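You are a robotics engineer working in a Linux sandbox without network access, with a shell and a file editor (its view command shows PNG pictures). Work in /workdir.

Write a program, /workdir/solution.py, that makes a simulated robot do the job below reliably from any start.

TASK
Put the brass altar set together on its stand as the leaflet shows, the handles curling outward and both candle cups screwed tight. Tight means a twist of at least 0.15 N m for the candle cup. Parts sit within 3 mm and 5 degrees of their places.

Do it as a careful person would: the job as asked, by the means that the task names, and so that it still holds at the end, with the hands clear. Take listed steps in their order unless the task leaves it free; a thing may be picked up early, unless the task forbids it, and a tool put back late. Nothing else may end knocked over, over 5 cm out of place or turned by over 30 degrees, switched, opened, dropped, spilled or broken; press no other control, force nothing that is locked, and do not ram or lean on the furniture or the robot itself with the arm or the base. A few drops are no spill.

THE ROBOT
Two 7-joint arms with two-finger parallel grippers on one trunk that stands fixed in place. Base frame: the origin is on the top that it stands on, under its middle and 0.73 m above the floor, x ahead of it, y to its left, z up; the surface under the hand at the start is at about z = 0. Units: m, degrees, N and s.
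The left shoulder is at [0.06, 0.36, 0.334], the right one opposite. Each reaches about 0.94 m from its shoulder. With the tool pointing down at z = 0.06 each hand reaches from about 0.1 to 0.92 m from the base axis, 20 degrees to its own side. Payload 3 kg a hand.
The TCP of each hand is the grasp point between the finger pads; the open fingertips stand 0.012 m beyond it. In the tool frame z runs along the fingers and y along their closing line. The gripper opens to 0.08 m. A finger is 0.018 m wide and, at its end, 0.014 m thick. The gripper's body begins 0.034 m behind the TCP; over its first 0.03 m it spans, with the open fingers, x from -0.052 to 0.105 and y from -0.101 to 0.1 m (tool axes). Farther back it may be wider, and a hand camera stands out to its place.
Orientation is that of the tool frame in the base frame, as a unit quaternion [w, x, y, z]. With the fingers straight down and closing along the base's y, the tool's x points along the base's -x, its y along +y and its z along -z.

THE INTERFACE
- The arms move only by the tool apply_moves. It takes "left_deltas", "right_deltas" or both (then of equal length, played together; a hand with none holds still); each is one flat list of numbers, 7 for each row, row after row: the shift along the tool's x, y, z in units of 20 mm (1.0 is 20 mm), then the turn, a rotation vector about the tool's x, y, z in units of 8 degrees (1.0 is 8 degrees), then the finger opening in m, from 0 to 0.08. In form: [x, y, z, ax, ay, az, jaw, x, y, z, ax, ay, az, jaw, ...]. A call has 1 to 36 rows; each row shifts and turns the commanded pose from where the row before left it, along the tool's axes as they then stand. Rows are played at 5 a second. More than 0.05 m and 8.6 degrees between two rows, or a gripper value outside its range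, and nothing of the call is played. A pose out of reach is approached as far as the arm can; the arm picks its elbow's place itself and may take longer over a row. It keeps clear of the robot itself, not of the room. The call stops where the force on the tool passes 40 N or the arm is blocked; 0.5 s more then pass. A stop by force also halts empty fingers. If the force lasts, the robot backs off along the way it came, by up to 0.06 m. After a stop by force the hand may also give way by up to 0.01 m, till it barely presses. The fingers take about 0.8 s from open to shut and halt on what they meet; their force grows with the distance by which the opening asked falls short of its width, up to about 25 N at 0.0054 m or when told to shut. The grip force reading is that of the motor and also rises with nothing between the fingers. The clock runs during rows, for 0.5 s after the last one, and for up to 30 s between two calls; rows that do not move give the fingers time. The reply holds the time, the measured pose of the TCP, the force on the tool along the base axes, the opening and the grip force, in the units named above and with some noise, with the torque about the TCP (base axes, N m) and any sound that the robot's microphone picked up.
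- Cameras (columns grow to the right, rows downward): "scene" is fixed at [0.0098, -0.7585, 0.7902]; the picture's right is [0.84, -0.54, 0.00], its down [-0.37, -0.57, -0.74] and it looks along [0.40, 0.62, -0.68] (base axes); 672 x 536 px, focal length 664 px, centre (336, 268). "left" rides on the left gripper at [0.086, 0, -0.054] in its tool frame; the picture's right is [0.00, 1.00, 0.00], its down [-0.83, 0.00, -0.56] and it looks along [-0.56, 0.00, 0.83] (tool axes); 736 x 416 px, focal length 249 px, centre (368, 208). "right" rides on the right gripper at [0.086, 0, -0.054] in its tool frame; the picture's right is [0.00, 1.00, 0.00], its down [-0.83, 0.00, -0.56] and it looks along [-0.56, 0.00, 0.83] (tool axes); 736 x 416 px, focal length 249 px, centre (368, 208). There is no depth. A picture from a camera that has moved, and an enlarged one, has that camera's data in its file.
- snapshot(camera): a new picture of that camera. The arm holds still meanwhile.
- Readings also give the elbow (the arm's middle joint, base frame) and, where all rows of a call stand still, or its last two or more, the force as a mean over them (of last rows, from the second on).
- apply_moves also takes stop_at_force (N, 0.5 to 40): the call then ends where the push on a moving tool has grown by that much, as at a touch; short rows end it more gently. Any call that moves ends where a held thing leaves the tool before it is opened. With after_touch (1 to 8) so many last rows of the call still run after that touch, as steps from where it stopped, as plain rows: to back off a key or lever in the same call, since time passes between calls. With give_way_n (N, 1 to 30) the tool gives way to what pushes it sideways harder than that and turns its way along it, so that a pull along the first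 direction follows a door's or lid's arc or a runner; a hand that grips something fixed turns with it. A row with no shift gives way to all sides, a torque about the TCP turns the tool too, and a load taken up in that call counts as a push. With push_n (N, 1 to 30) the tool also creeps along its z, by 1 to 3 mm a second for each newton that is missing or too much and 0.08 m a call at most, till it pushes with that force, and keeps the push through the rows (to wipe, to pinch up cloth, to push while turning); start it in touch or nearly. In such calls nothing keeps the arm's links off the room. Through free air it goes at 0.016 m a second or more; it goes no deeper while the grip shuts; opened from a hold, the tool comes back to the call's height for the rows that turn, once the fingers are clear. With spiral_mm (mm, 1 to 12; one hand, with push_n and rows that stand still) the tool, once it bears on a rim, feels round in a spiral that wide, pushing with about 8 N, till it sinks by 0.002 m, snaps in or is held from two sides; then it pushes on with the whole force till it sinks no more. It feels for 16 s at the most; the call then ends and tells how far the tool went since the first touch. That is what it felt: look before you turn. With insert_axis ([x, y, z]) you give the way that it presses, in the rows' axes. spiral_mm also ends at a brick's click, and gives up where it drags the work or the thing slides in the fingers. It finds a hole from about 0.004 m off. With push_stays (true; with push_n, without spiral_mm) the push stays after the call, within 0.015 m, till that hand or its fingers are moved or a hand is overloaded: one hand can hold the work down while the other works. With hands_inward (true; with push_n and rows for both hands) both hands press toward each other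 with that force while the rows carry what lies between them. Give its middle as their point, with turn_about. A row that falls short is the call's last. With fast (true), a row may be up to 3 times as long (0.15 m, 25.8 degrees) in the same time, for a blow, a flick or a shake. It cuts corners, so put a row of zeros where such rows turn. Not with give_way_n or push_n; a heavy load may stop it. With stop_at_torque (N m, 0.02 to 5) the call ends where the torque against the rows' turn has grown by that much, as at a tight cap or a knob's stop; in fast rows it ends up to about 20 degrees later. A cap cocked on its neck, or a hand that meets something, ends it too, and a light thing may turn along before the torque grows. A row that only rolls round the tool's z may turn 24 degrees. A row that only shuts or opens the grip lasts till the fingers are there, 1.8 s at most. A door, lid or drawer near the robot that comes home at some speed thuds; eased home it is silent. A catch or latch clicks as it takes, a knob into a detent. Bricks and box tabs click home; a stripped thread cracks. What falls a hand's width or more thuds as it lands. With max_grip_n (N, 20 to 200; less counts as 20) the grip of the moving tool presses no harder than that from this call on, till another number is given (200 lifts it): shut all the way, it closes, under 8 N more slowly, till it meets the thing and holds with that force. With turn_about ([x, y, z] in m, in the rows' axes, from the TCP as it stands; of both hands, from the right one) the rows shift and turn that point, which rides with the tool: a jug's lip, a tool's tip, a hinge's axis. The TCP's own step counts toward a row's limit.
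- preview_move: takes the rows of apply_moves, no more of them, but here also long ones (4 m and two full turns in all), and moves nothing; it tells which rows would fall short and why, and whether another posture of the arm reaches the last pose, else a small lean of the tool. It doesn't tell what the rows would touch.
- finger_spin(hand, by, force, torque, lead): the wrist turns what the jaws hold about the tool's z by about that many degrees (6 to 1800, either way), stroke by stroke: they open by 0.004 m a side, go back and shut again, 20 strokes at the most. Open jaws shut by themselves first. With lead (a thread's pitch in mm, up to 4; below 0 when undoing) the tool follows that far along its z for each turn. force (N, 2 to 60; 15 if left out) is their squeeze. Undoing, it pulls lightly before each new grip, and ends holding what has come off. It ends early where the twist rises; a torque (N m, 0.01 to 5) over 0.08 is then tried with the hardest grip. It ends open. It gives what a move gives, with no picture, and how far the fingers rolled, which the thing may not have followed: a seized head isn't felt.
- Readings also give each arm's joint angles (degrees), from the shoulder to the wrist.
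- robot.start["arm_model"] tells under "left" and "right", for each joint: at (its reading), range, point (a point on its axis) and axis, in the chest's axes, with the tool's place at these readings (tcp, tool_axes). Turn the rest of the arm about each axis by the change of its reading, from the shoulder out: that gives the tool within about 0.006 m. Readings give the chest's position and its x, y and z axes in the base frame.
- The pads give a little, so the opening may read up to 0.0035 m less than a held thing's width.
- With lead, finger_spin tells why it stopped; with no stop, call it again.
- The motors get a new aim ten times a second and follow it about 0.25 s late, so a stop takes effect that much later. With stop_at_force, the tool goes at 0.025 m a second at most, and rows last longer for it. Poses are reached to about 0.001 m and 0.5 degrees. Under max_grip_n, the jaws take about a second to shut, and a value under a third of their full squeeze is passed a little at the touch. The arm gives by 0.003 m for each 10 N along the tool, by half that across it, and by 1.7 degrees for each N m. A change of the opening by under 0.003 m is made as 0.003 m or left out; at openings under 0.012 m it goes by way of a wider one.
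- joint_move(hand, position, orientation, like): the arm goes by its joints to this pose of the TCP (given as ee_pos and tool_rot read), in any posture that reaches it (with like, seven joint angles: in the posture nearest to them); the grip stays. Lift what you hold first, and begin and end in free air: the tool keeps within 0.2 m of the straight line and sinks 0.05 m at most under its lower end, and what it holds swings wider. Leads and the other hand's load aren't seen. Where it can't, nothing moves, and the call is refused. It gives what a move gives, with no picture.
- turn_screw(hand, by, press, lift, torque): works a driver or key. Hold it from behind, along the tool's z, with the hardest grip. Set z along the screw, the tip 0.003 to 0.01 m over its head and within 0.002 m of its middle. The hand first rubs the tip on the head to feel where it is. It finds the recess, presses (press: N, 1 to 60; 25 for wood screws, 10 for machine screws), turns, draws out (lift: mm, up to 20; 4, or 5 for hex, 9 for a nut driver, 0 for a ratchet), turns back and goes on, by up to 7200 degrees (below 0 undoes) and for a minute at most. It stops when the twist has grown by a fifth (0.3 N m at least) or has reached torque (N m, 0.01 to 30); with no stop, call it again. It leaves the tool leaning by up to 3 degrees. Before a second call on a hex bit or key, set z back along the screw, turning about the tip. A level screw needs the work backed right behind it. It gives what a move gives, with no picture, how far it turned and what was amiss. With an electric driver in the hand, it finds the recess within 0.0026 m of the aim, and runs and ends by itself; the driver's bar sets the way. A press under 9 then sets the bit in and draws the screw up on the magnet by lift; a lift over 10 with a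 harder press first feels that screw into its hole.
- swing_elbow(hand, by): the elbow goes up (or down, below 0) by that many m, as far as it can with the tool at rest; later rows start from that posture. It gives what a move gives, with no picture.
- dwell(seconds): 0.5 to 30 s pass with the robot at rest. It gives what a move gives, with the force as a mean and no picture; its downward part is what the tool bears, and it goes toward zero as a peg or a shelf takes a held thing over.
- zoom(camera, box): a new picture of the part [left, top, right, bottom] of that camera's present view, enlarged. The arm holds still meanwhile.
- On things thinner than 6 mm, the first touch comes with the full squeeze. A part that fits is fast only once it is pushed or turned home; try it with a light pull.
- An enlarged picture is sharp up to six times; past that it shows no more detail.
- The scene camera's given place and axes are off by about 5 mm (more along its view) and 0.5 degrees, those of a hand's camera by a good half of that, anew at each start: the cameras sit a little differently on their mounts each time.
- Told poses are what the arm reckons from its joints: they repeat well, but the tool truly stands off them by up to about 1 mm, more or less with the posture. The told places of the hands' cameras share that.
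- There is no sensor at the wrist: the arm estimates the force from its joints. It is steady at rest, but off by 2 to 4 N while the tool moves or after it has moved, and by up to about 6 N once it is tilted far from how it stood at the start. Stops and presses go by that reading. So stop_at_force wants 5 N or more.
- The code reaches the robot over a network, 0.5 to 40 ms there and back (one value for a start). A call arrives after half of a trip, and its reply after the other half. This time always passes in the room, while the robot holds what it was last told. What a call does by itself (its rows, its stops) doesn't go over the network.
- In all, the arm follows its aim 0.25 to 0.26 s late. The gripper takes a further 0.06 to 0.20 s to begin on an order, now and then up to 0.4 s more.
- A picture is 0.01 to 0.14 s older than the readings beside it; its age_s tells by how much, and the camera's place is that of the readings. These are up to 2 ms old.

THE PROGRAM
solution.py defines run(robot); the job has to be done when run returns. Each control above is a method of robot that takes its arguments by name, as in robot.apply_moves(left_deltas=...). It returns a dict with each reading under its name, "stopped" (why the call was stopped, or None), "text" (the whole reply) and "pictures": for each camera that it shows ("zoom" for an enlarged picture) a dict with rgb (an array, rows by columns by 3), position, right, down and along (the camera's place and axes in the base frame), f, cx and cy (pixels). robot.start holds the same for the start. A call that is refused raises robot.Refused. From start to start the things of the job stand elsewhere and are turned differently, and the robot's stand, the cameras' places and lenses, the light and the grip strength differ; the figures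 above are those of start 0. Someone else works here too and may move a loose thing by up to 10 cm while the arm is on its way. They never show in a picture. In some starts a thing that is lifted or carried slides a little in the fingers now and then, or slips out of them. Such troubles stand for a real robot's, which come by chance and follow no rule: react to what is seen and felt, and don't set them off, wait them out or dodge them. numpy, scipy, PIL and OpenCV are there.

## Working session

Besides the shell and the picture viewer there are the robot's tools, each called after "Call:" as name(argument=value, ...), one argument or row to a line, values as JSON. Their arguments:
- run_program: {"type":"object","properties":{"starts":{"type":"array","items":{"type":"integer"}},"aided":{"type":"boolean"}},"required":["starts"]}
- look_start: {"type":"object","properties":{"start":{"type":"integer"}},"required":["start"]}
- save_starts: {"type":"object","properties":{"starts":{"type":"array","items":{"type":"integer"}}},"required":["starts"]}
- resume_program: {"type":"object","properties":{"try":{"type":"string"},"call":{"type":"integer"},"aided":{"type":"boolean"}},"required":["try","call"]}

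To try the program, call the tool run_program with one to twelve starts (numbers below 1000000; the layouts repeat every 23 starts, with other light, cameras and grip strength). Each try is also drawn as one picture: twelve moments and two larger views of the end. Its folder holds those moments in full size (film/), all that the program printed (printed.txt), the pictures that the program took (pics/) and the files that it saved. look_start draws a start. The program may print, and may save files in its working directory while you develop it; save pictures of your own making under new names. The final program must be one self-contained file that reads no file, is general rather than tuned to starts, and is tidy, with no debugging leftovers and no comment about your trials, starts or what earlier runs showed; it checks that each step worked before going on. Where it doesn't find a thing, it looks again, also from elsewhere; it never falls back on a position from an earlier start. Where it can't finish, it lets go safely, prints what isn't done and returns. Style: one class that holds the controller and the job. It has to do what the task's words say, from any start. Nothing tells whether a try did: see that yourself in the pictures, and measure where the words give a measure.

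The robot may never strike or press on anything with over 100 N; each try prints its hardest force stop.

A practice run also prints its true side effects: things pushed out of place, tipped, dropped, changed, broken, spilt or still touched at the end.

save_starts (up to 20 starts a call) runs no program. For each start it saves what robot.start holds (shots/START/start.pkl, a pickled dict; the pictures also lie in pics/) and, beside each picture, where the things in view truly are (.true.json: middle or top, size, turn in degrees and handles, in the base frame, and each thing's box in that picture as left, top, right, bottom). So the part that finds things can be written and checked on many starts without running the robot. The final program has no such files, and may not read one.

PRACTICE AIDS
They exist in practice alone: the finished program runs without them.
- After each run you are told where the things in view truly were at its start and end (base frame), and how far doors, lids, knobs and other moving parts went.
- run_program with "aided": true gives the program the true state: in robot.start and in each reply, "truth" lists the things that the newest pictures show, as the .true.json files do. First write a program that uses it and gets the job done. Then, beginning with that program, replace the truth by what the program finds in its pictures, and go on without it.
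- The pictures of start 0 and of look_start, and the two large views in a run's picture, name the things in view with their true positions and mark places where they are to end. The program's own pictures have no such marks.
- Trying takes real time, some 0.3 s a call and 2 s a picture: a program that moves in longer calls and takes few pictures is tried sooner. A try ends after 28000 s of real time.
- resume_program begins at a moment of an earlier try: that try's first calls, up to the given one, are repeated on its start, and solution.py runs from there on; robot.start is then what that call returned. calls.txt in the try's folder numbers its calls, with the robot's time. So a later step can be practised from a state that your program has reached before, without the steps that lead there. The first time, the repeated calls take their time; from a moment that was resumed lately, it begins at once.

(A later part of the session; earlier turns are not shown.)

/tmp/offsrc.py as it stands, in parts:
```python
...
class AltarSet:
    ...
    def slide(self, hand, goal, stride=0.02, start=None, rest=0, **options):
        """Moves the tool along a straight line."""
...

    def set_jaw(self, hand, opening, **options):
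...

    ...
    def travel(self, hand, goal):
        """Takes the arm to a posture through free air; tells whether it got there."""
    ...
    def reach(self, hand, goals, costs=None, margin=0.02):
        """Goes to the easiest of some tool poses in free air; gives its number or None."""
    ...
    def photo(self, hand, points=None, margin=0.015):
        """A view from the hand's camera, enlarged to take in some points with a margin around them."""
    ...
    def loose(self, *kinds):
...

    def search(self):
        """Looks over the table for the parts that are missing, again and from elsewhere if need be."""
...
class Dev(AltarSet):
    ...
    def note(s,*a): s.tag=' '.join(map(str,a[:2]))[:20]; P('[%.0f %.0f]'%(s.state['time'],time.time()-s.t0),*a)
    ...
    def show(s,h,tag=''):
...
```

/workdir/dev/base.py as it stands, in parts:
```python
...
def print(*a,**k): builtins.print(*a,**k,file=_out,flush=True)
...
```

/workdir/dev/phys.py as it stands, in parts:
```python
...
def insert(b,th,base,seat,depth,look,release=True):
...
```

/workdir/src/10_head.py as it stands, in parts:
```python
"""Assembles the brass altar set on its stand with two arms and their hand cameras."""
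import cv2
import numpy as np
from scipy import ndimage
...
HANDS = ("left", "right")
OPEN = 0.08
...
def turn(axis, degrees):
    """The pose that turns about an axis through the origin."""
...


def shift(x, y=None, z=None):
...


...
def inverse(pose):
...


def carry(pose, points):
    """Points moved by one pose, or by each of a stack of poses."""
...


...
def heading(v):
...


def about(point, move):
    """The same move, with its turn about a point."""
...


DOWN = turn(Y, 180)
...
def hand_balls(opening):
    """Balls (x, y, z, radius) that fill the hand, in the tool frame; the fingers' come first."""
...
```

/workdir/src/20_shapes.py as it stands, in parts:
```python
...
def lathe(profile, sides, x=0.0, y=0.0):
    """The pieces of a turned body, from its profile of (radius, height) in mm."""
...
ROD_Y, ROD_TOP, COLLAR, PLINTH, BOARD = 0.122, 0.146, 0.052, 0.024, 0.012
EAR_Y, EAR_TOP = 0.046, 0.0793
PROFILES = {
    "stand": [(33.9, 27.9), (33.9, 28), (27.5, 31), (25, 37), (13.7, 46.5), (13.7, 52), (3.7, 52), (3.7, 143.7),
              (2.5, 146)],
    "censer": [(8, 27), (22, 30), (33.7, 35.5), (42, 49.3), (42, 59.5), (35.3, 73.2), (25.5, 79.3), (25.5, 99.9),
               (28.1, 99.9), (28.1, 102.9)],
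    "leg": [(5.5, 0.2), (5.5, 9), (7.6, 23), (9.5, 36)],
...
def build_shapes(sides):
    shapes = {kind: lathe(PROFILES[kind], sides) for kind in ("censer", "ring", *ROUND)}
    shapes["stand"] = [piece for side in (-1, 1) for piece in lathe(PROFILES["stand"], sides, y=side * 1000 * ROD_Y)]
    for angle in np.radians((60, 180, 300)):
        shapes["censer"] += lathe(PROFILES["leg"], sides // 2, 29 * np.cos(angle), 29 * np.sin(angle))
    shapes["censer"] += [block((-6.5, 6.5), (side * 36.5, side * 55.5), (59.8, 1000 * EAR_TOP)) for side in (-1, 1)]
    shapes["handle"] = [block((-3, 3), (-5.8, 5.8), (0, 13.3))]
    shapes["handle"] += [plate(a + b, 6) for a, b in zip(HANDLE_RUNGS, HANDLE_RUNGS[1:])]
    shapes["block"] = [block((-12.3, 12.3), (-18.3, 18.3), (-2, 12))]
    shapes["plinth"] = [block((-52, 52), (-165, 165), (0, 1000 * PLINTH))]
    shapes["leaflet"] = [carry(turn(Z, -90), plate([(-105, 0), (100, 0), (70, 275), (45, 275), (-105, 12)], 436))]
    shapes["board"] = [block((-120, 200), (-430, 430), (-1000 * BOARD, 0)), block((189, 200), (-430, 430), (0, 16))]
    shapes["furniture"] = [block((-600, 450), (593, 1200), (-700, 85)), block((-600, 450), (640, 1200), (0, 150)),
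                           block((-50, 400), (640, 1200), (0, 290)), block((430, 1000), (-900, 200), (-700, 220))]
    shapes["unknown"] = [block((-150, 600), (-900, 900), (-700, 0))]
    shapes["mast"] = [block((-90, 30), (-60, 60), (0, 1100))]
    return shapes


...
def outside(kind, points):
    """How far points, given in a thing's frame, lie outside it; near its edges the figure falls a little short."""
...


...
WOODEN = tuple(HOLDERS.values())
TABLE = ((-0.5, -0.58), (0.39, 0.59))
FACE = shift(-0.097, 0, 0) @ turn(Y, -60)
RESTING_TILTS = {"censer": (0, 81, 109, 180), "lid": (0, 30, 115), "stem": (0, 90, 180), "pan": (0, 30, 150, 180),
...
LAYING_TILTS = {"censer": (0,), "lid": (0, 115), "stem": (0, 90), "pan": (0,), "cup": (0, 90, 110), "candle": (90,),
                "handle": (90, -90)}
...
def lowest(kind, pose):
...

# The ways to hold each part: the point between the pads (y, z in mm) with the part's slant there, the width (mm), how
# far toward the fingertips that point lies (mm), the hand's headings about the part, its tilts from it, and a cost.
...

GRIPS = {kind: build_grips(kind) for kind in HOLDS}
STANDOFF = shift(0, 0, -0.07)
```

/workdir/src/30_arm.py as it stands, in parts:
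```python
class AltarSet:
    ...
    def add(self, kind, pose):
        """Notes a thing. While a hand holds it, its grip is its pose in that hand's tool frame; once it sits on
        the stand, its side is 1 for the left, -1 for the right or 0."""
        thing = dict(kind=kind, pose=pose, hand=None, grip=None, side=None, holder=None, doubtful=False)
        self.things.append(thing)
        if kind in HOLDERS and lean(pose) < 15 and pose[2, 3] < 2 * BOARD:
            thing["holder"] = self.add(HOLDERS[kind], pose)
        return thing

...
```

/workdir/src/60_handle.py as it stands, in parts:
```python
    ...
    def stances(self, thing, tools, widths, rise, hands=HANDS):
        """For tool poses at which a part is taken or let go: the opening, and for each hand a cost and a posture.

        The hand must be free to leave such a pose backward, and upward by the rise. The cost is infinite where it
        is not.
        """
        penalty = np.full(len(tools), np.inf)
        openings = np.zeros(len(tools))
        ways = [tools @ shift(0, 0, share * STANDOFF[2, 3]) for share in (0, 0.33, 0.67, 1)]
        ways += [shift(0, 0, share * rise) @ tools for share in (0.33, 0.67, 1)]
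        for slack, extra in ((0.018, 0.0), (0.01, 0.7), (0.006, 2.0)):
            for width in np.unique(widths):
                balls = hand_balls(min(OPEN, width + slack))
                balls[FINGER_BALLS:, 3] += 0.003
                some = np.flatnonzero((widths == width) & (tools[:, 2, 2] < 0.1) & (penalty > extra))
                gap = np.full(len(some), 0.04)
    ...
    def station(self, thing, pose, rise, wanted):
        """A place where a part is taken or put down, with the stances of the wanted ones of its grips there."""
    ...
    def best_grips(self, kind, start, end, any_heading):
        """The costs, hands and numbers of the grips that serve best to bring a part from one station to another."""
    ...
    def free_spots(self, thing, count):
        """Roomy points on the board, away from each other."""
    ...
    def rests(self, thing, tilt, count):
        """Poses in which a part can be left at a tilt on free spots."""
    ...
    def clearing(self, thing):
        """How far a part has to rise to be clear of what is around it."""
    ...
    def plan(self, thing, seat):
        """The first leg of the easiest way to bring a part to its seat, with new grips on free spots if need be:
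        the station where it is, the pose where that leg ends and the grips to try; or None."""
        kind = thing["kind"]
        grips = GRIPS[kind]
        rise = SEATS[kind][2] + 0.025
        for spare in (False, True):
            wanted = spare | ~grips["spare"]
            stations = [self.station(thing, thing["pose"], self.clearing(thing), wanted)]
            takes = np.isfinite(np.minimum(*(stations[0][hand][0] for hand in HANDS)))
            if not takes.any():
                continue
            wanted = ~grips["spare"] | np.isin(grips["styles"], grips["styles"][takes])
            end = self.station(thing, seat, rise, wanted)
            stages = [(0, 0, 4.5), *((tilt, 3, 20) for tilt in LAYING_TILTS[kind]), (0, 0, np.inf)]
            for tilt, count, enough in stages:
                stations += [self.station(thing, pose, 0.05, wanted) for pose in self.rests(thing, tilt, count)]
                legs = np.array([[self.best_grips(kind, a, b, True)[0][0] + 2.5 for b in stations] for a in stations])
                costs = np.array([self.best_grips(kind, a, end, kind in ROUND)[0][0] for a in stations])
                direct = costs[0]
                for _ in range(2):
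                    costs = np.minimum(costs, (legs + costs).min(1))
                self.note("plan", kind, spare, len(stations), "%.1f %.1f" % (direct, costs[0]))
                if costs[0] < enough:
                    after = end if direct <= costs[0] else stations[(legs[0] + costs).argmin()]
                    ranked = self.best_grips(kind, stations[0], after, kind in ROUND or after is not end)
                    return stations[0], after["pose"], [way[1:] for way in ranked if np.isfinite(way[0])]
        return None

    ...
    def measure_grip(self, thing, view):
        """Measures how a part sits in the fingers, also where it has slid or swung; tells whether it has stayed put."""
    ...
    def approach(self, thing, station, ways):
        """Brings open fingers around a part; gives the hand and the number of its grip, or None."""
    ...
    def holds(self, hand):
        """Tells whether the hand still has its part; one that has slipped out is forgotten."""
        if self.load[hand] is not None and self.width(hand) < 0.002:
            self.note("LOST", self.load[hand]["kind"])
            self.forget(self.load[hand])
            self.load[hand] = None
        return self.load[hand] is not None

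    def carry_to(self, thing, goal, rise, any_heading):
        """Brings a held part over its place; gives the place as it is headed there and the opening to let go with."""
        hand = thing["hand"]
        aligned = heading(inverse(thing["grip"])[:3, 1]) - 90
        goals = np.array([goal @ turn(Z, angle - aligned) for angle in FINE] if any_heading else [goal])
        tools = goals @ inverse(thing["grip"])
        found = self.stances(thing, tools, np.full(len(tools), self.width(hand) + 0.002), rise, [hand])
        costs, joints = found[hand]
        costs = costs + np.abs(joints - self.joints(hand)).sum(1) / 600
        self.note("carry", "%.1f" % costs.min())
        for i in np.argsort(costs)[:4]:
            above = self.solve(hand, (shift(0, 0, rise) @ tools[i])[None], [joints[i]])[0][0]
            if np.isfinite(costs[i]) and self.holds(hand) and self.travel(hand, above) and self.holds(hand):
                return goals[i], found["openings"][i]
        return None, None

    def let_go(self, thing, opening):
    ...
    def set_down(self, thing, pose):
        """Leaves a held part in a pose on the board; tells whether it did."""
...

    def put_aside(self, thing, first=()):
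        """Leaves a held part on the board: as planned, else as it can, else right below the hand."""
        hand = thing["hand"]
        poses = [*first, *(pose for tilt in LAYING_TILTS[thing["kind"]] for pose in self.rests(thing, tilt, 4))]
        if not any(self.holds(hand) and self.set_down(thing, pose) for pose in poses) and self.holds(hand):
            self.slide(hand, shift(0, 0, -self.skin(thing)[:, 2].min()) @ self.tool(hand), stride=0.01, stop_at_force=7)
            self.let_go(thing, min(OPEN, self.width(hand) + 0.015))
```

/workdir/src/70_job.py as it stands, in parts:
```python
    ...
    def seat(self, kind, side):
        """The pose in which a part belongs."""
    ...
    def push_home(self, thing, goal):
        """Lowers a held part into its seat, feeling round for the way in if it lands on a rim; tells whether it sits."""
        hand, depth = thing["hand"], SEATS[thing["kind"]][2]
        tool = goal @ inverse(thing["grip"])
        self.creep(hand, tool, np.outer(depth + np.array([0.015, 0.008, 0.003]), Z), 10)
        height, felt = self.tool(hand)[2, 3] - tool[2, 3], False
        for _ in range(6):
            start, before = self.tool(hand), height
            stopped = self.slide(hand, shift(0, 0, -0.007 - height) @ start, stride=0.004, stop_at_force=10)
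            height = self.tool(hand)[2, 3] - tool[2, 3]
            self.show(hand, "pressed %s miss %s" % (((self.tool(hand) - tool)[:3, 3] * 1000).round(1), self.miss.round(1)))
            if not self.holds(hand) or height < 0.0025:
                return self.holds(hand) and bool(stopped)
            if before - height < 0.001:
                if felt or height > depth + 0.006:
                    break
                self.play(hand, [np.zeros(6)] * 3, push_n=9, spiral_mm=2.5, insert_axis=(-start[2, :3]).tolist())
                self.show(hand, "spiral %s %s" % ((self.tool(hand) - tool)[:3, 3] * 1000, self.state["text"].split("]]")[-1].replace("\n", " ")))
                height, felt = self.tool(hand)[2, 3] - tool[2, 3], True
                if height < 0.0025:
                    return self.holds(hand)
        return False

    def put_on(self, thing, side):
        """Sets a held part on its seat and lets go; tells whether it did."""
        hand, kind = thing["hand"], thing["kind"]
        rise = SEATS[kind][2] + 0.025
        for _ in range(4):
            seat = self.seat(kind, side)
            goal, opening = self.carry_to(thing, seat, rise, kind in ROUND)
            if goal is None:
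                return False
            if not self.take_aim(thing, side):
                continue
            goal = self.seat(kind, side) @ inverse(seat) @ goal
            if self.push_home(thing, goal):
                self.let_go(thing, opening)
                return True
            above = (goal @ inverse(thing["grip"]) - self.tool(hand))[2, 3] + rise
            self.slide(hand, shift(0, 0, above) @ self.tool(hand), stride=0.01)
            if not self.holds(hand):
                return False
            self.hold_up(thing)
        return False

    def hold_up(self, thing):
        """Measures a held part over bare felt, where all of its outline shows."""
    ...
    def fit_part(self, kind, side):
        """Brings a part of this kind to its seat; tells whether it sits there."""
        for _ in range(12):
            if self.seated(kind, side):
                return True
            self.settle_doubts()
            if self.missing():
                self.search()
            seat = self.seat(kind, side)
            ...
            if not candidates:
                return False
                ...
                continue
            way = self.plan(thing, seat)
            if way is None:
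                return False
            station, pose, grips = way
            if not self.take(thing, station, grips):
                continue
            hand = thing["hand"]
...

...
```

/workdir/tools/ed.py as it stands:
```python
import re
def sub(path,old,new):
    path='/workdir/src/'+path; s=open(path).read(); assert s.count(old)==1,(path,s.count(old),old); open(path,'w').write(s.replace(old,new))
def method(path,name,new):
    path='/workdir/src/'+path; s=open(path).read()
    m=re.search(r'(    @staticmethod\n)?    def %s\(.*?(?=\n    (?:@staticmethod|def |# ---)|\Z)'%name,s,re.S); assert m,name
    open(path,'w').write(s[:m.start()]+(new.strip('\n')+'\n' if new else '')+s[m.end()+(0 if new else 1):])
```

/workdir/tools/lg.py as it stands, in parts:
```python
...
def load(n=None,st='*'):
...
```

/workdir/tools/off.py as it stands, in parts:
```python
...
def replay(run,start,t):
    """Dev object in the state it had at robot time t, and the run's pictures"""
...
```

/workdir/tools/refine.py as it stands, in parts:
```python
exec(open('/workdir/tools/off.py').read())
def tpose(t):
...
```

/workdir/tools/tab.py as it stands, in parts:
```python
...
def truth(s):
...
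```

View /workdir/pics/m1.png

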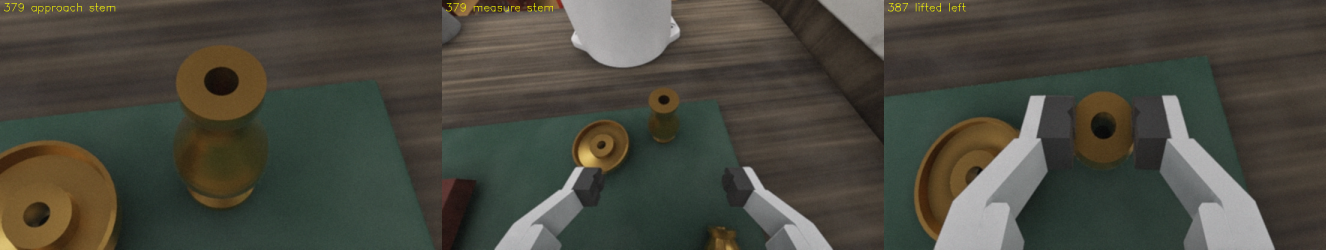

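```bash
cd /workdir && python3 - <<'E'
exec(open('tools/ed.py').read())
s=open('src/20_shapes.py').read()
a=s.index('# The ways to hold each part'); b=s.index('GRIPS = {')
s=s[:a]+'''# The ways to hold each part: the point between the pads (mm) with the part's slant there, the width (mm), how far
# toward the fingertips that point lies (mm), the hand's headings about the part, its tilts from it, and a cost. Those
# that cost SPARE or more serve where no other does, and those that cost WEAK only to slide a part.
SPARE, WEAK = 2, 5
ALL_ROUND = range(0, 360, 15)
FINE = (*ALL_ROUND, -7.5, 7.5, 172.5, 187.5)
CUP_TILTS = (0, 15, 30, 40, 50, 60, 75, 90, 105, 120, 130, 140, 150)
SIDEWAYS = (45, 60, 75, 90, 105, 120, 135)
HOLDS = {
    "censer": [((0, 0, 89.7), 0, 51, 3, ALL_ROUND, (0, 10, 20, 60, 70, 80, 90), 0),
               *(((x, y, 6), 0, 12.5, 4, ALL_ROUND, (90, 110, 130, 150), WEAK) for x, y in LEGS)],
    "lid": [((0, 0, 40), 0, 19, 4, ALL_ROUND, (0, 15, 30, *SIDEWAYS[:-1]), 0)],
    "stem": [((0, 0, 62), 0, 24, 4, ALL_ROUND, (0, 15, 30), 0), ((0, 0, 26), 0, 33, 4, FINE, SIDEWAYS, 0.5),
             ((0, 0, 26), 0, 33, 8, FINE, SIDEWAYS, SPARE), ((0, 0, 62), 0, 24, 7, FINE, SIDEWAYS[:4], SPARE + 1),
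             ((0, 0, 3), 0, 28, 7, FINE, SIDEWAYS[3:], SPARE + 1)],
    "pan": [((0, 0, 13), 0, 56, 4, ALL_ROUND, (0, 10, 20, 30, *SIDEWAYS, 150, 165, 180), 0)],
    "cup": [((0, 0, 26), 0, 28.5, 4, FINE, CUP_TILTS, 0), ((0, 0, 26), 0, 28.5, 8, FINE, CUP_TILTS, SPARE),
            ((0, 0, 18), 0, 28.5, 6, FINE, CUP_TILTS[4:], SPARE), ((0, 0, 33), 0, 28.5, 6, FINE, SIDEWAYS[:5], SPARE),
            ((0, 0, 2), 0, 23, 7, FINE, CUP_TILTS[7:], SPARE + 1)],
    "candle": [((0, 0, 54), 0, 16, 3, ALL_ROUND, (0, 15, 30), 0), ((0, 0, 48), 0, 16, 7, FINE, SIDEWAYS[:4], 0.3),
               ((0, 0, 14), 0, 16, 7, FINE, SIDEWAYS[2:], SPARE)],
    "handle": [((0, -1.5, 45), 0, 6, 3, (90, 270), (0, 15, 30, 45, 60, 90), 0),
               ((0, -1.5, 45), 0, 6, 7, (90, 270), (30, *SIDEWAYS[:4]), SPARE),
               ((0, -0.6, 47), 17, 11, 11, (0, 180), (90,), SPARE), ((0, -0.6, 47), 17, 11, 6, (0, 180), (60, 75), SPARE),
               ((0, -3, 40.4), 17, 11, 14.5, (0, 180), (60,), SPARE), ((0, -3.4, 39), 17, 11, 17, (0, 180), (45,), SPARE),
               ((0, -1.3, 51.5), 44, 11, 14.5, (0, 180), (60,), SPARE + 1),
               ((0, -2.3, 50.5), 44, 11, 17, (0, 180), (45,), SPARE + 1),
               ((0, 0, 10), 0, 14, 11, (0, 180), (90,), SPARE + 1)],
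}


def build_grips(kind):
    """Tool poses in the part's frame with their widths, costs, styles and ranks; a style's differ only in heading."""
    rows = []
    for number, (point, slant, width, depth, angles, tilts, cost) in enumerate(HOLDS[kind]):
        balls = hand_balls(width / 1000 + 0.01)
        for tilt in sorted({*tilts, *(-tilt for tilt in tilts)}):
            for angle in angles:
                tool = (shift(np.divide(point, 1000)) @ turn(X, -slant) @ turn(Z, angle) @ turn(Y, tilt) @ DOWN
                        @ shift(0, 0, -depth / 1000))
                if (outside(kind, carry(tool, balls[:, :3])) - balls[:, 3]).min() > -0.001:
                    rows.append((tool, width / 1000, cost + min(abs(tilt), 90) / 60, 1000 * number + tilt, cost))
    return dict(zip(("tools", "widths", "costs", "styles", "ranks"), map(np.array, zip(*rows))))


'''+s[b:]
open('src/20_shapes.py','w').write(s)
sub('20_shapes.py','''EAR_Y, EAR_TOP = 0.046, 0.0793
''','''EAR_Y, EAR_TOP = 0.046, 0.0793
LEGS = ((14.5, 25.1), (-29, 0), (14.5, -25.1))
''')
sub('20_shapes.py','''    for angle in np.radians((60, 180, 300)):
        shapes["censer"] += lathe(PROFILES["leg"], sides // 2, 29 * np.cos(angle), 29 * np.sin(angle))
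''','''    shapes["censer"] += [piece for x, y in LEGS for piece in lathe(PROFILES["leg"], sides // 2, x, y)]
''')
sub('20_shapes.py','''TABLE = ((-0.5, -0.58), (0.39, 0.59))
''','''TABLE, FELT = ((-0.5, -0.58), (0.39, 0.59)), ((-0.12, -0.43), (0.189, 0.43))
''')
sub('20_shapes.py','''holder=None, doubtful=False)''','''holder=None, doubtful=False)''')
sub('60_handle.py','''        for spare in (False, True):
            wanted = spare | ~grips["spare"]
''','''        for rank in (SPARE, WEAK):
            wanted = grips["ranks"] < rank
''')
sub('60_handle.py','''wanted = ~grips["spare"] | np.isin''','''wanted = (grips["ranks"] < SPARE) | np.isin''')
sub('60_handle.py','''self.note("plan", kind, spare,''','''self.note("plan", kind, rank,''')
method('60_handle.py','take','''
    def grasp(self, thing, station, ways):
        """Shuts the fingers on a part; gives the hand and the opening to let go with, or None."""
        chosen = self.approach(thing, station, ways)
        if chosen is None:
            return None
        hand, number = chosen
        width = GRIPS[thing["kind"]]["widths"][number]
        if not max(width - 0.007, 0.002) < self.set_jaw(hand, 0) < width + 0.003:
            self.show(hand, "wrong width")
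            self.set_jaw(hand, station["openings"][number])
            self.slide(hand, self.tool(hand) @ STANDOFF, stride=0.012)
            return None
        thing.update(hand=hand, grip=inverse(self.tool(hand)) @ thing["pose"], width=self.width(hand), holder=None)
        self.load[hand] = thing
        return hand, station["openings"][number]

    def take(self, thing, station, ways):
        """Grips a part and lifts it; tells whether it is held well. One that slides is put back at once."""
        rise = self.clearing(thing)
        if self.grasp(thing, station, ways) is None:
            return False
        hand = thing["hand"]
        self.slide(hand, shift(0, 0, rise) @ self.tool(hand), stride=0.01)
        self.show(hand, "lifted")
        if self.holds_well(hand):
            self.measure_grip(thing, self.photo(hand, self.skin(thing)))
        elif self.holds(hand):
            self.lower(thing)
        return self.holds(hand)

    def slideways(self, thing):
        """The ways (as rows of moves) in which a part can slide over what it lies on, with their lengths."""
        middle, skin = self.middle(thing), self.skin(thing) + 0.004 * Z
        low, high = TABLE if skin[:, 2].min() < BOARD else FELT
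        found = []
        for distance, bearing, angle in product((0.04, 0.07, 0.1), range(0, 360, 30), (0, -40, 40, -80, 80)):
            way = np.array([shift(share * distance * turn(Z, bearing)[:3, 0]) @ about(middle, turn(Z, share ** 2 * angle))
                            for share in np.linspace(0, 1, 7)])
            gaps = self.gaps(carry(way, skin), np.zeros(1), [thing])
            places = carry(inverse(self.board) @ way, middle[None])[:, 0, :2]
            margins = np.minimum(np.minimum(places - low, high - places).min(1), 0.08)
            if gaps.min() > min(gaps[0], 0.003) - 0.0005 and margins.min() > margins[0] - 0.001:
                found.append((10 * distance + abs(angle) / 60 - 25 * margins[-1], way))
        return sorted(found, key=lambda entry: entry[0])

    def pull_clear(self, thing):
        """Slides a part that can't be lifted as it lies to where it can; tells whether there was a way to try."""
        kind, pose = thing["kind"], thing["pose"]
        ranks = GRIPS[kind]["ranks"]
        here = self.station(thing, pose, 0, ranks <= WEAK)
        free = np.isfinite(np.minimum(*(here[hand][0] for hand in HANDS)))
        options = []
        for length, way in self.slideways(thing)[:60] if free.any() else ():
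            there = self.station(thing, way[-1] @ pose, 0.06, ranks < SPARE)
            ease = self.best_grips(kind, there, there, False)[0][0]
            if np.isfinite(ease):
                stations = [self.station(thing, move @ pose, 0, free) for move in way[2::2]]
                worst = {hand: [np.max([station[hand][0] for station in stations], 0)] for hand in HANDS}
                ranked = [entry for entry in self.best_grips(kind, here, worst, False) if np.isfinite(entry[0])]
                options += [(length + ease + ranked[0][0], way, ranked)] if ranked else []
            if len(options) > 5:
                break
        if not options:
            return False
        _, way, ranked = min(options, key=lambda option: option[0])
        self.note("pull", kind, len(options), (carry(way[-1], self.middle(thing)[None])[0] - self.middle(thing)) * 1000, "%.0f" % heading(way[-1][:3, 0]))
        held = self.grasp(thing, here, [entry[1:] for entry in ranked])
        if held is not None:
            hand, opening = held
            stations = way @ self.tool(hand)
            for start, goal in zip(stations, stations[1:]):
                if self.slide(hand, goal, stride=0.005, start=start, stop_at_force=18) or not self.holds(hand):
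                    break
            self.show(hand, "pulled %s" % ((self.tool(hand) - stations[-1])[:3, 3] * 1000))
            if self.holds(hand):
                self.let_go(thing, opening)
        return True
''')
sub('60_handle.py','''        return self.load[hand] is not None

    def carry_to''','''        return self.load[hand] is not None

    def holds_well(self, hand):
        """Tells whether the hand still has its part by about the place where it took it."""
        return self.holds(hand) and abs(self.width(hand) - self.load[hand]["width"]) < 0.005

    def carry_to''')
sub('60_handle.py','''            if np.isfinite(costs[i]) and self.holds(hand) and self.travel(hand, above) and self.holds(hand):
''','''            if np.isfinite(costs[i]) and self.holds_well(hand) and self.travel(hand, above) and self.holds_well(hand):
''')
method('60_handle.py','put_aside','''
    def lower(self, thing):
        """Lowers a held part straight down till it or the hand is on the board, and lets go."""
        hand = thing["hand"]
        balls = hand_balls(self.width(hand))
        height = (carry(self.tool(hand), balls[:, :3])[:, 2] - balls[:, 3]).min() - BOARD - 0.002
        self.slide(hand, shift(0, 0, -height) @ self.tool(hand), stride=0.005, stop_at_force=6)
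        self.show(hand, "lowered")
        if self.holds(hand):
            self.let_go(thing, min(OPEN, max(self.width(hand), thing["width"]) + 0.015))
            thing.update(pose=shift(0, 0, BOARD - lowest(thing["kind"], thing["pose"])) @ thing["pose"], doubtful=True)

    def over_felt(self, thing):
        """Brings a held part over a free spot of the board; tells whether it is there."""
        hand = thing["hand"]
        over = self.tool(hand)
        goals = [shift(spot - over[:3, 3] + (0, 0, height)) @ over for spot in self.free_spots(thing, 4)
                 for height in (0.15, 0.22)]
        return bool(goals) and self.reach(hand, goals) is not None and self.holds(hand)

    def put_aside(self, thing, first=()):
        """Leaves a held part on the board: as planned, else as it can, else as it hangs."""
        hand = thing["hand"]
        poses = [*first, *(pose for tilt in LAYING_TILTS[thing["kind"]] for pose in self.rests(thing, tilt, 4))]
        if not any(self.holds_well(hand) and self.set_down(thing, pose) for pose in poses) and self.holds(hand):
            self.over_felt(thing)
            if self.holds(hand):
                self.lower(thing)
''')
method('70_job.py','hold_up','')
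sub('70_job.py','''            self.hold_up(thing)
''','''            if self.over_felt(thing):
                self.measure_grip(thing, self.photo(hand, self.skin(thing)))
''')
sub('70_job.py','''            if way is None:
                return False
            station''','''            if way is None:
                if self.pull_clear(thing):
                    continue
                return False
            station''')
sub('70_job.py','''        for _ in range(6):
            start, before = self.tool(hand), height
            stopped = self.slide(hand, shift(0, 0, -0.007 - height) @ start, stride=0.004, stop_at_force=10)
''','''        for _ in range(7):
            start, before = self.tool(hand), height
            end, stride = (0.006, 0.004) if height > 0.015 else (-0.007, 0.0025)
            stopped = self.slide(hand, shift(0, 0, end - height) @ start, stride=stride, stop_at_force=10)
''')
sub('10_head.py','''import cv2
''','''from itertools import product

import cv2
''')
E
cat > /tmp/a.py <<'E'
exec(open('/workdir/tools/off.py').read())
print({k:len(g['tools']) for k,g in GRIPS.items()}, np.unique(GRIPS['handle']['styles']))
Dev.grasp=lambda s,th,st,ways:print([(h,GRIPS[th['kind']]['styles'][n],round(st[h][0][n],1),st['openings'][n]) for h,n in ways])
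for s,t,k,side in ((5,196,'censer',0),(8,206,'censer',0),(1,2687,'censer',0),(0,861,'cup',-1)):
    b,L=replay(24,s,t+2); th=b.loose(k)[0]; t0=time.time()
    w=b.plan(th,b.seat(k,side)); print(s,w and [(h,GRIPS[k]['styles'][n]) for h,n in w[2]],time.time()-t0)
    if w is None: print(b.pull_clear(th),time.time()-t0)
E
python3 /tmp/a.py
```

```text
{'censer': 704, 'lid': 360, 'stem': 1352, 'pan': 648, 'cup': 2520, 'candle': 624, 'handle': 74} [ -90  -60  -45  -30  -15    0   15   30   45   60   90  910  925  940  955  970 1030 1045 1060 1075 1090 1910 2090 2925 2940 3060 3075 3940 4060 4955 5045 5940 6060 6955 7045 7910 8090]Traceback (most recent call last):
  File "<stdin>", line 62, in <module>
  File "<string>", line 3, in sub
AssertionError: ('/workdir/src/20_shapes.py', 0, 'holder=None, doubtful=False)')
Traceback (most recent call last):
  File "/tmp/a.py", line 6, in <module>
    w=b.plan(th,b.seat(k,side)); print(s,w and [(h,GRIPS[k]['styles'][n]) for h,n in w[2]],time.time()-t0)
  File "/tmp/offsrc.py", line 1232, in plan
    wanted = spare | ~grips["spare"]
                      ~~~~~^^^^^^^^^
KeyError: 'spare'
```

```bash
cd /workdir && cat > tools/ed.py <<'E'
import re
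def sub(path,old,new):
    path='/workdir/src/'+path; s=open(path).read()
    if s.count(old)!=1: print('!!! SUB FAILED',path,s.count(old),old[:120]); return
    open(path,'w').write(s.replace(old,new))
def method(path,name,new):
    path='/workdir/src/'+path; s=open(path).read()
    m=re.search(r'(    @staticmethod\n)?    def %s\(.*?(?=\n    (?:@staticmethod|def |# ---)|\Z)'%name,s,re.S)
    if not m: print('!!! METHOD FAILED',name); return
    open(path,'w').write(s[:m.start()]+(new.strip('\n')+'\n' if new else '')+s[m.end()+(0 if new else 1):])
E
ls /tmp/bash_jobs.$UID/ -t | head -3; d=/tmp/bash_jobs.$UID/$(ls /tmp/bash_jobs.$UID/ -t | sed -n 2p); ls $d
```

```text
939464f5a923
939464f5a923
```

```bash
cd /workdir && cat > /tmp/e1.py <<'E'
exec(open('tools/ed.py').read())
sub('60_handle.py','''        for spare in (False, True):
            wanted = spare | ~grips["spare"]
''','''        for rank in (SPARE, WEAK):
            wanted = grips["ranks"] < rank
''')
sub('60_handle.py','''wanted = ~grips["spare"] | np.isin''','''wanted = (grips["ranks"] < SPARE) | np.isin''')
sub('60_handle.py','''self.note("plan", kind, spare,''','''self.note("plan", kind, rank,''')
method('60_handle.py','take','''
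    def grasp(self, thing, station, ways):
        """Shuts the fingers on a part; gives the opening to let go with, or None."""
        chosen = self.approach(thing, station, ways)
        if chosen is None:
            return None
        hand, number = chosen
        width = GRIPS[thing["kind"]]["widths"][number]
        if not max(width - 0.007, 0.002) < self.set_jaw(hand, 0) < width + 0.003:
            self.show(hand, "wrong width")
            self.set_jaw(hand, station["openings"][number])
            self.slide(hand, self.tool(hand) @ STANDOFF, stride=0.012)
            return None
        thing.update(hand=hand, grip=inverse(self.tool(hand)) @ thing["pose"], width=self.width(hand), holder=None)
        self.load[hand] = thing
        return station["openings"][number]

    def take(self, thing, station, ways):
        """Grips a part and lifts it; tells whether it is held well. One that slides is put back at once."""
        rise = self.clearing(thing)
        if self.grasp(thing, station, ways) is None:
            return False
        hand = thing["hand"]
        self.slide(hand, shift(0, 0, rise) @ self.tool(hand), stride=0.01)
        self.show(hand, "lifted")
        if self.holds_well(hand):
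            self.measure_grip(thing, self.photo(hand, self.skin(thing)))
        elif self.holds(hand):
            self.lower(thing)
        return self.holds(hand)

    def slideways(self, thing):
        """The ways (as rows of moves) in which a part can slide over what it lies on, with their costs."""
        middle, skin = self.middle(thing), self.skin(thing) + 0.004 * Z
        low, high = TABLE if skin[:, 2].min() < BOARD else FELT
        found = []
        for distance, bearing, angle in product((0.04, 0.07, 0.1), range(0, 360, 30), (0, -40, 40, -80, 80)):
            way = np.array([shift(share * distance * turn(Z, bearing)[:3, 0]) @ about(middle, turn(Z, share ** 2 * angle))
                            for share in np.linspace(0, 1, 7)])
            gaps = self.gaps(carry(way, skin), np.zeros(1), [thing])
            places = carry(inverse(self.board) @ way, middle[None])[:, 0, :2]
            margins = np.minimum(np.minimum(places - low, high - places).min(1), 0.08)
            if gaps.min() > min(gaps[0], 0.003) - 0.0005 and margins.min() > margins[0] - 0.001:
                found.append((10 * distance + abs(angle) / 60 - 25 * margins[-1], way))
        return sorted(found, key=lambda entry: entry[0])

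    def pull_clear(self, thing):
        """Slides a part that can't be lifted as it lies to where it can; tells whether there was a way to try."""
        kind, pose = thing["kind"], thing["pose"]
        ranks = GRIPS[kind]["ranks"]
        here = self.station(thing, pose, 0, ranks <= WEAK)
        free = np.isfinite(np.minimum(*(here[hand][0] for hand in HANDS)))
        options = []
        for cost, way in self.slideways(thing)[:60] if free.any() else ():
            there = self.station(thing, way[-1] @ pose, 0.06, ranks < SPARE)
            cost += self.best_grips(kind, there, there, False)[0][0]
            if np.isfinite(cost):
                stations = [self.station(thing, move @ pose, 0, free) for move in way[2::2]]
                worst = {hand: [np.max([station[hand][0] for station in stations], 0)] for hand in HANDS}
                ranked = [entry for entry in self.best_grips(kind, here, worst, False) if np.isfinite(entry[0])]
                options += [(cost + ranked[0][0], way, ranked)] if ranked else []
            if len(options) > 5:
                break
        if not options:
            return False
        _, way, ranked = min(options, key=lambda option: option[0])
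        self.note("pull", kind, len(options), (carry(way[-1], self.middle(thing)[None])[0] - self.middle(thing)) * 1000, "%.0f" % heading(way[-1][:3, 0]))
        opening = self.grasp(thing, here, [entry[1:] for entry in ranked])
        if opening is not None:
            hand = thing["hand"]
            stations = way @ self.tool(hand)
            for start, goal in zip(stations, stations[1:]):
                if self.slide(hand, goal, stride=0.005, start=start, stop_at_force=18) or not self.holds(hand):
                    break
            self.show(hand, "pulled %s" % ((self.tool(hand) - stations[-1])[:3, 3] * 1000))
            if self.holds(hand):
                self.let_go(thing, opening)
        return True
''')
sub('60_handle.py','''        return self.load[hand] is not None

    def carry_to''','''        return self.load[hand] is not None

    def holds_well(self, hand):
        """Tells whether the hand still has its part by about the place where it took it."""
        return self.holds(hand) and abs(self.width(hand) - self.load[hand]["width"]) < 0.005

    def carry_to''')
sub('60_handle.py','''            if np.isfinite(costs[i]) and self.holds(hand) and self.travel(hand, above) and self.holds(hand):
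''','''            if np.isfinite(costs[i]) and self.holds_well(hand) and self.travel(hand, above) and self.holds_well(hand):
''')
method('60_handle.py','put_aside','''
    def lower(self, thing):
        """Lowers a held part straight down till it or the hand is on the board, and lets go."""
        hand = thing["hand"]
        balls = hand_balls(self.width(hand))
        height = (carry(self.tool(hand), balls[:, :3])[:, 2] - balls[:, 3]).min() - BOARD - 0.002
        self.slide(hand, shift(0, 0, -height) @ self.tool(hand), stride=0.005, stop_at_force=6)
        self.show(hand, "lowered")
        if self.holds(hand):
            self.let_go(thing, min(OPEN, max(self.width(hand), thing["width"]) + 0.015))
            thing.update(pose=shift(0, 0, BOARD - lowest(thing["kind"], thing["pose"])) @ thing["pose"], doubtful=True)

    def over_felt(self, thing):
        """Brings a held part over a free spot of the board; tells whether it is there."""
        hand = thing["hand"]
        over = self.tool(hand)
        goals = [shift(spot - over[:3, 3] + (0, 0, height)) @ over for spot in self.free_spots(thing, 4)
                 for height in (0.15, 0.22)]
        return bool(goals) and self.reach(hand, goals) is not None and self.holds(hand)

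    def put_aside(self, thing, first=()):
        """Leaves a held part on the board: as planned, else as it can, else as it hangs."""
        hand = thing["hand"]
        poses = [*first, *(pose for tilt in LAYING_TILTS[thing["kind"]] for pose in self.rests(thing, tilt, 4))]
        if not any(self.holds_well(hand) and self.set_down(thing, pose) for pose in poses) and self.holds(hand):
            self.over_felt(thing)
            if self.holds(hand):
                self.lower(thing)
''')
method('70_job.py','hold_up','')
sub('70_job.py','''            self.hold_up(thing)
''','''            if self.over_felt(thing):
                self.measure_grip(thing, self.photo(hand, self.skin(thing)))
''')
sub('70_job.py','''            if way is None:
                return False
            station''','''            if way is None:
                if self.pull_clear(thing):
                    continue
                return False
            station''')
sub('70_job.py','''        for _ in range(6):
            start, before = self.tool(hand), height
            stopped = self.slide(hand, shift(0, 0, -0.007 - height) @ start, stride=0.004, stop_at_force=10)
''','''        for _ in range(7):
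            start, before = self.tool(hand), height
            end, stride = (0.006, 0.004) if height > 0.015 else (-0.007, 0.0025)
            stopped = self.slide(hand, shift(0, 0, end - height) @ start, stride=stride, stop_at_force=10)
''')
sub('10_head.py','''import cv2
''','''from itertools import product

import cv2
''')
E
python3 /tmp/e1.py; sed -i 's/^print({k:len.*$//' /tmp/a.py; python3 /tmp/a.py
```

```text
5 None 0.05532956123352051
[196 4] pull censer 6 [-34.641  20.      0.   ] 40
[('left', np.int64(2890), np.float64(0.1), np.float64(0.0305)), ('left', np.int64(2910), np.float64(0.0), np.float64(0.0305)), ('left', np.int64(2890), np.float64(0.0), np.float64(0.0305))]
True 4.1416261196136475
8 None 0.03141212463378906
[206 4] pull censer 6 [   0. -100.    0.] 0
[('left', np.int64(910), np.float64(0.0), np.float64(0.0305)), ('left', np.int64(910), np.float64(0.0), np.float64(0.0305)), ('left', np.int64(890), np.float64(0.1), np.float64(0.0305))]
True 4.331594944000244
1 None 0.03542661666870117
[2687 6] pull censer 6 [20.    34.641  0.   ] 40
[('left', np.int64(1910), np.float64(0.0), np.float64(0.0305)), ('left', np.int64(1890), np.float64(0.1), np.float64(0.0305)), ('left', np.int64(1890), np.float64(0.1), np.float64(0.0305))]
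True 4.774134397506714
[861 3] plan cup 5 1 inf inf
[861 5] plan cup 5 4 inf inf
[861 14] plan cup 5 28 inf 10.6
0 [('right', np.int64(4120)), ('right', np.int64(4105)), ('right', np.int64(4120)), ('left', np.int64(3910)), ('left', np.int64(4090))] 13.531651020050049
```

```bash
cd /workdir && sed -n 1,42p runs/024_start1/out.txt | cut -c1-215; python3 - <<'E'
import sys; sys.path.insert(0,'tools')
from tab import truth
for t in truth(1):
    if 'size' in t and ('stem' in t['name'] or 'cup' in t['name']): print(t['name'],t['centre'],t['yaw'],t['tilt'])
E
```

```text
[53 44] calibrated right 5 0.89 [0.335 0.094 0.011] [1.49  0.035 1.697]
[105 81] calibrated left 5 0.90 [0.335 0.094 0.012] [-2.963 -0.435  1.096]
[119 96] spot [0.45  0.254 0.045] candle 0.75 0.64 5 candle0 764/0.75
[119 99] spot [ 0.45  -0.066  0.044] candle 0.74 0.68 5 candle0 1142/0.74
[119 117] spot [0.637 0.353 0.027] censer 0.69 0.90 3 censer110 6479/0.69 censer110 6490/0.69 censer110 6493/0.69
[119 147] spot [ 0.419 -0.381  0.019] stem 0.24 0.82 5 stem87 3109/0.24 stem88 3119/0.22 stem89 3108/0.21
[119 167] spot [0.291 0.387 0.021] pan 0.64 0.92 5 pan3 5792/0.64 pan177 4957/0.66 lid3 5196/0.54
[119 185] spot [ 0.383 -0.242  0.022] pan 0.66 0.90 5 pan3 5355/0.66 lid2 4648/0.52 pan176 4578/0.47
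[119 203] spot [ 0.31  -0.149  0.022] lid 0.52 0.86 5 lid2 4923/0.52 pan9 4197/0.41 pan31 3824/0.37
[119 225] spot [0.343 0.299 0.032] stem 0.75 0.85 5 stem1 3357/0.75 cup7 2505/0.47 cup174 1995/0.51
[119 248] spot [0.418 0.401 0.022] cup 0.62 0.83 5 cup91 1945/0.62 cup91 1946/0.61 cup93 1800/0.48
[119 273] spot [ 0.408 -0.421  0.018] handle 0.30 0.78 5 handle85 439/0.30 handle91 427/0.31 handle98 371/0.34
[119 293] spot [0.45  0.02  0.041] handle 0.69 0.74 5 handle0 1051/0.69 handle1 1050/0.68 handle1 1045/0.69
[119 309] spot [0.451 0.169 0.043] handle 0.71 0.69 5 handle0 711/0.71 handle0 705/0.71
[119 321] spot [ 0.45  -0.374  0.018] cup 0.32 0.86 5 cup68 175/0.32 cup87 153/0.34 cup85 152/0.31
[119 325] spot [ 0.405 -0.369  0.004] cup 0.43 0.64 3 cup101 38/0.43 cup99 39/0.41 cup95 34/0.39
[168 368] inspect stem [ 0.42  -0.38   0.016] 3 cup 0.79 0.93 [ 0.429 -0.348  0.014] lean 88.8 cup89 1119/0.79 cup89 1116/0.79 cup95 1079/0.38
[182 387] inspect handle [ 0.409 -0.398  0.014] 3 handle 0.35 0.90 [ 0.402 -0.427  0.017] lean 88.3 handle88 344/0.35 handle91 339/0.36 handle80 335/0.34
[198 413] inspect handle [ 0.409 -0.392  0.014] 6 handle 0.32 0.95 [ 0.431 -0.358  0.009] lean 88.6 handle89 697/0.32 handle84 709/0.31 handle86 708/0.30
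[211 436] inspect handle [ 0.421 -0.392  0.014] 6 handle 0.33 0.89 [ 0.403 -0.428  0.013] lean 87.5 handle88 791/0.33 handle83 764/0.32 handle84 761/0.32
[228 457] inspect cup [ 0.431 -0.374  0.014] 3 handle 0.45 0.67 [ 0.416 -0.429  0.02 ] lean 99.0 handle99 89/0.45 handle93 91/0.43 handle96 92/0.39
[243 478] inspect cup [ 0.411 -0.394  0.012] 6 handle 0.51 0.86 [ 0.429 -0.359  0.008] lean 86.7 handle87 164/0.51 handle92 164/0.45 handle90 154/0.47
[265 502] inspect handle [0.45  0.012 0.048] 3 handle 0.96 0.82 [0.45  0.019 0.014] lean 0.4 handle0 532/0.96 handle0 531/0.95 handle0 532/0.95
[281 521] inspect handle [0.45  0.177 0.048] 3 handle 0.96 0.83 [0.45  0.169 0.014] lean 0.7 handle1 612/0.96 handle1 613/0.95 handle1 613/0.95
[299 543] inspect handle [ 0.408 -0.393  0.013] 3 handle 0.42 0.84 [ 0.403 -0.427  0.014] lean 84.9 handle85 133/0.42 handle84 127/0.45 handle83 126/0.45
[316 567] inspect handle [ 0.409 -0.392  0.013] 6 cup 0.70 0.78 [ 0.409 -0.396  0.016] lean 91.6 cup92 173/0.70 cup92 173/0.70 handle84 208/0.46
[334 588] inspect handle [ 0.42  -0.392  0.014] 3 handle 0.35 0.95 [ 0.43  -0.358  0.009] lean 86.6 handle87 345/0.35 handle83 349/0.33 handle91 335/0.35
[351 612] inspect handle [ 0.42  -0.392  0.014] 6 handle 0.32 0.95 [ 0.43  -0.358  0.01 ] lean 87.6 handle88 719/0.32 handle87 716/0.32 handle84 726/0.31
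[363 631] inspect handle [ 0.42  -0.392  0.014] 6 handle 0.40 0.87 [ 0.416 -0.428  0.015] lean 92.2 handle92 728/0.40 handle84 672/0.35 handle87 652/0.36
[388 651] inspect cup [0.419 0.399 0.025] 3 cup 0.75 0.91 [0.436 0.393 0.025] lean 91.2 cup91 1175/0.75 cup91 1176/0.75 cup91 1176/0.75
[407 668] inspect cup [ 0.411 -0.383  0.014] 3 handle 0.51 0.78 [ 0.401 -0.427  0.019] lean 91.1 handle91 119/0.51 handle90 120/0.50 handle90 119/0.50
[418 678] inspect cup [ 0.438 -0.364  0.014] 3 cup 0.88 0.93 [ 0.429 -0.348  0.014] lean 89.1 cup89 1132/0.88 cup89 1132/0.88 cup89 1131/0.88
[432 691] inspect cup [ 0.41  -0.378  0.016] 3 cup 0.96 0.97 [ 0.409 -0.397  0.017] lean 92.8 cup93 193/0.96 cup93 193/0.96 cup92 192/0.91
[432 691] ======= censer 0
[476 725] inspect handle [0.45  0.012 0.048] 3 handle 0.88 0.82 [0.449 0.019 0.014] lean 0.5 handle0 496/0.88 handle1 496/0.88 handle7 324/0.80
[496 742] inspect handle [0.45  0.177 0.048] 3 handle 0.93 0.82 [0.45  0.169 0.014] lean 0.6 handle1 560/0.93 handle1 558/0.93 handle1 558/0.93
[513 759] inspect handle [ 0.411 -0.393  0.013] 3 handle 0.55 0.71 [ 0.416 -0.427  0.013] lean 88.0 handle88 111/0.55 handle89 116/0.47 handle97 90/0.38
[528 773] inspect handle [ 0.411 -0.393  0.013] 3 handle 0.45 0.79 [ 0.401 -0.428  0.016] lean 87.8 handle88 137/0.45 handle83 138/0.43 handle97 136/0.42
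[544 792] inspect handle [ 0.411 -0.394  0.011] 6 handle 0.54 0.77 [ 0.403 -0.428  0.012] lean 82.7 handle83 222/0.54 handle83 211/0.50 handle92 214/0.46
[565 811] inspect cup [0.419 0.399 0.025] 3 cup 0.75 0.91 [0.436 0.393 0.025] lean 90.8 cup91 1177/0.75 cup91 1177/0.75 cup91 1178/0.74
[585 828] inspect cup [ 0.438 -0.364  0.014] 3 cup 0.90 0.93 [ 0.429 -0.348  0.014] lean 89.1 cup89 1158/0.90 cup89 1158/0.90 cup89 1158/0.89
[599 843] inspect cup [ 0.41  -0.378  0.016] 3 cup 0.98 0.94 [ 0.409 -0.396  0.016] lean 91.7 cup92 201/0.98 cup92 201/0.98 cup92 201/0.96
candle cup [0.419, 0.4, 0.026] 4.0 90
candle cup [0.438, -0.364, 0.014] -152.0 90
candlestick stem [0.343, 0.299, 0.045] 64.0 0
candlestick stem [0.41, -0.393, 0.015] -1.0 90
```

```bash
cd /workdir && python3 tools/lg.py 24 1 150 200 3 0.6
```

```text
(no output)
```

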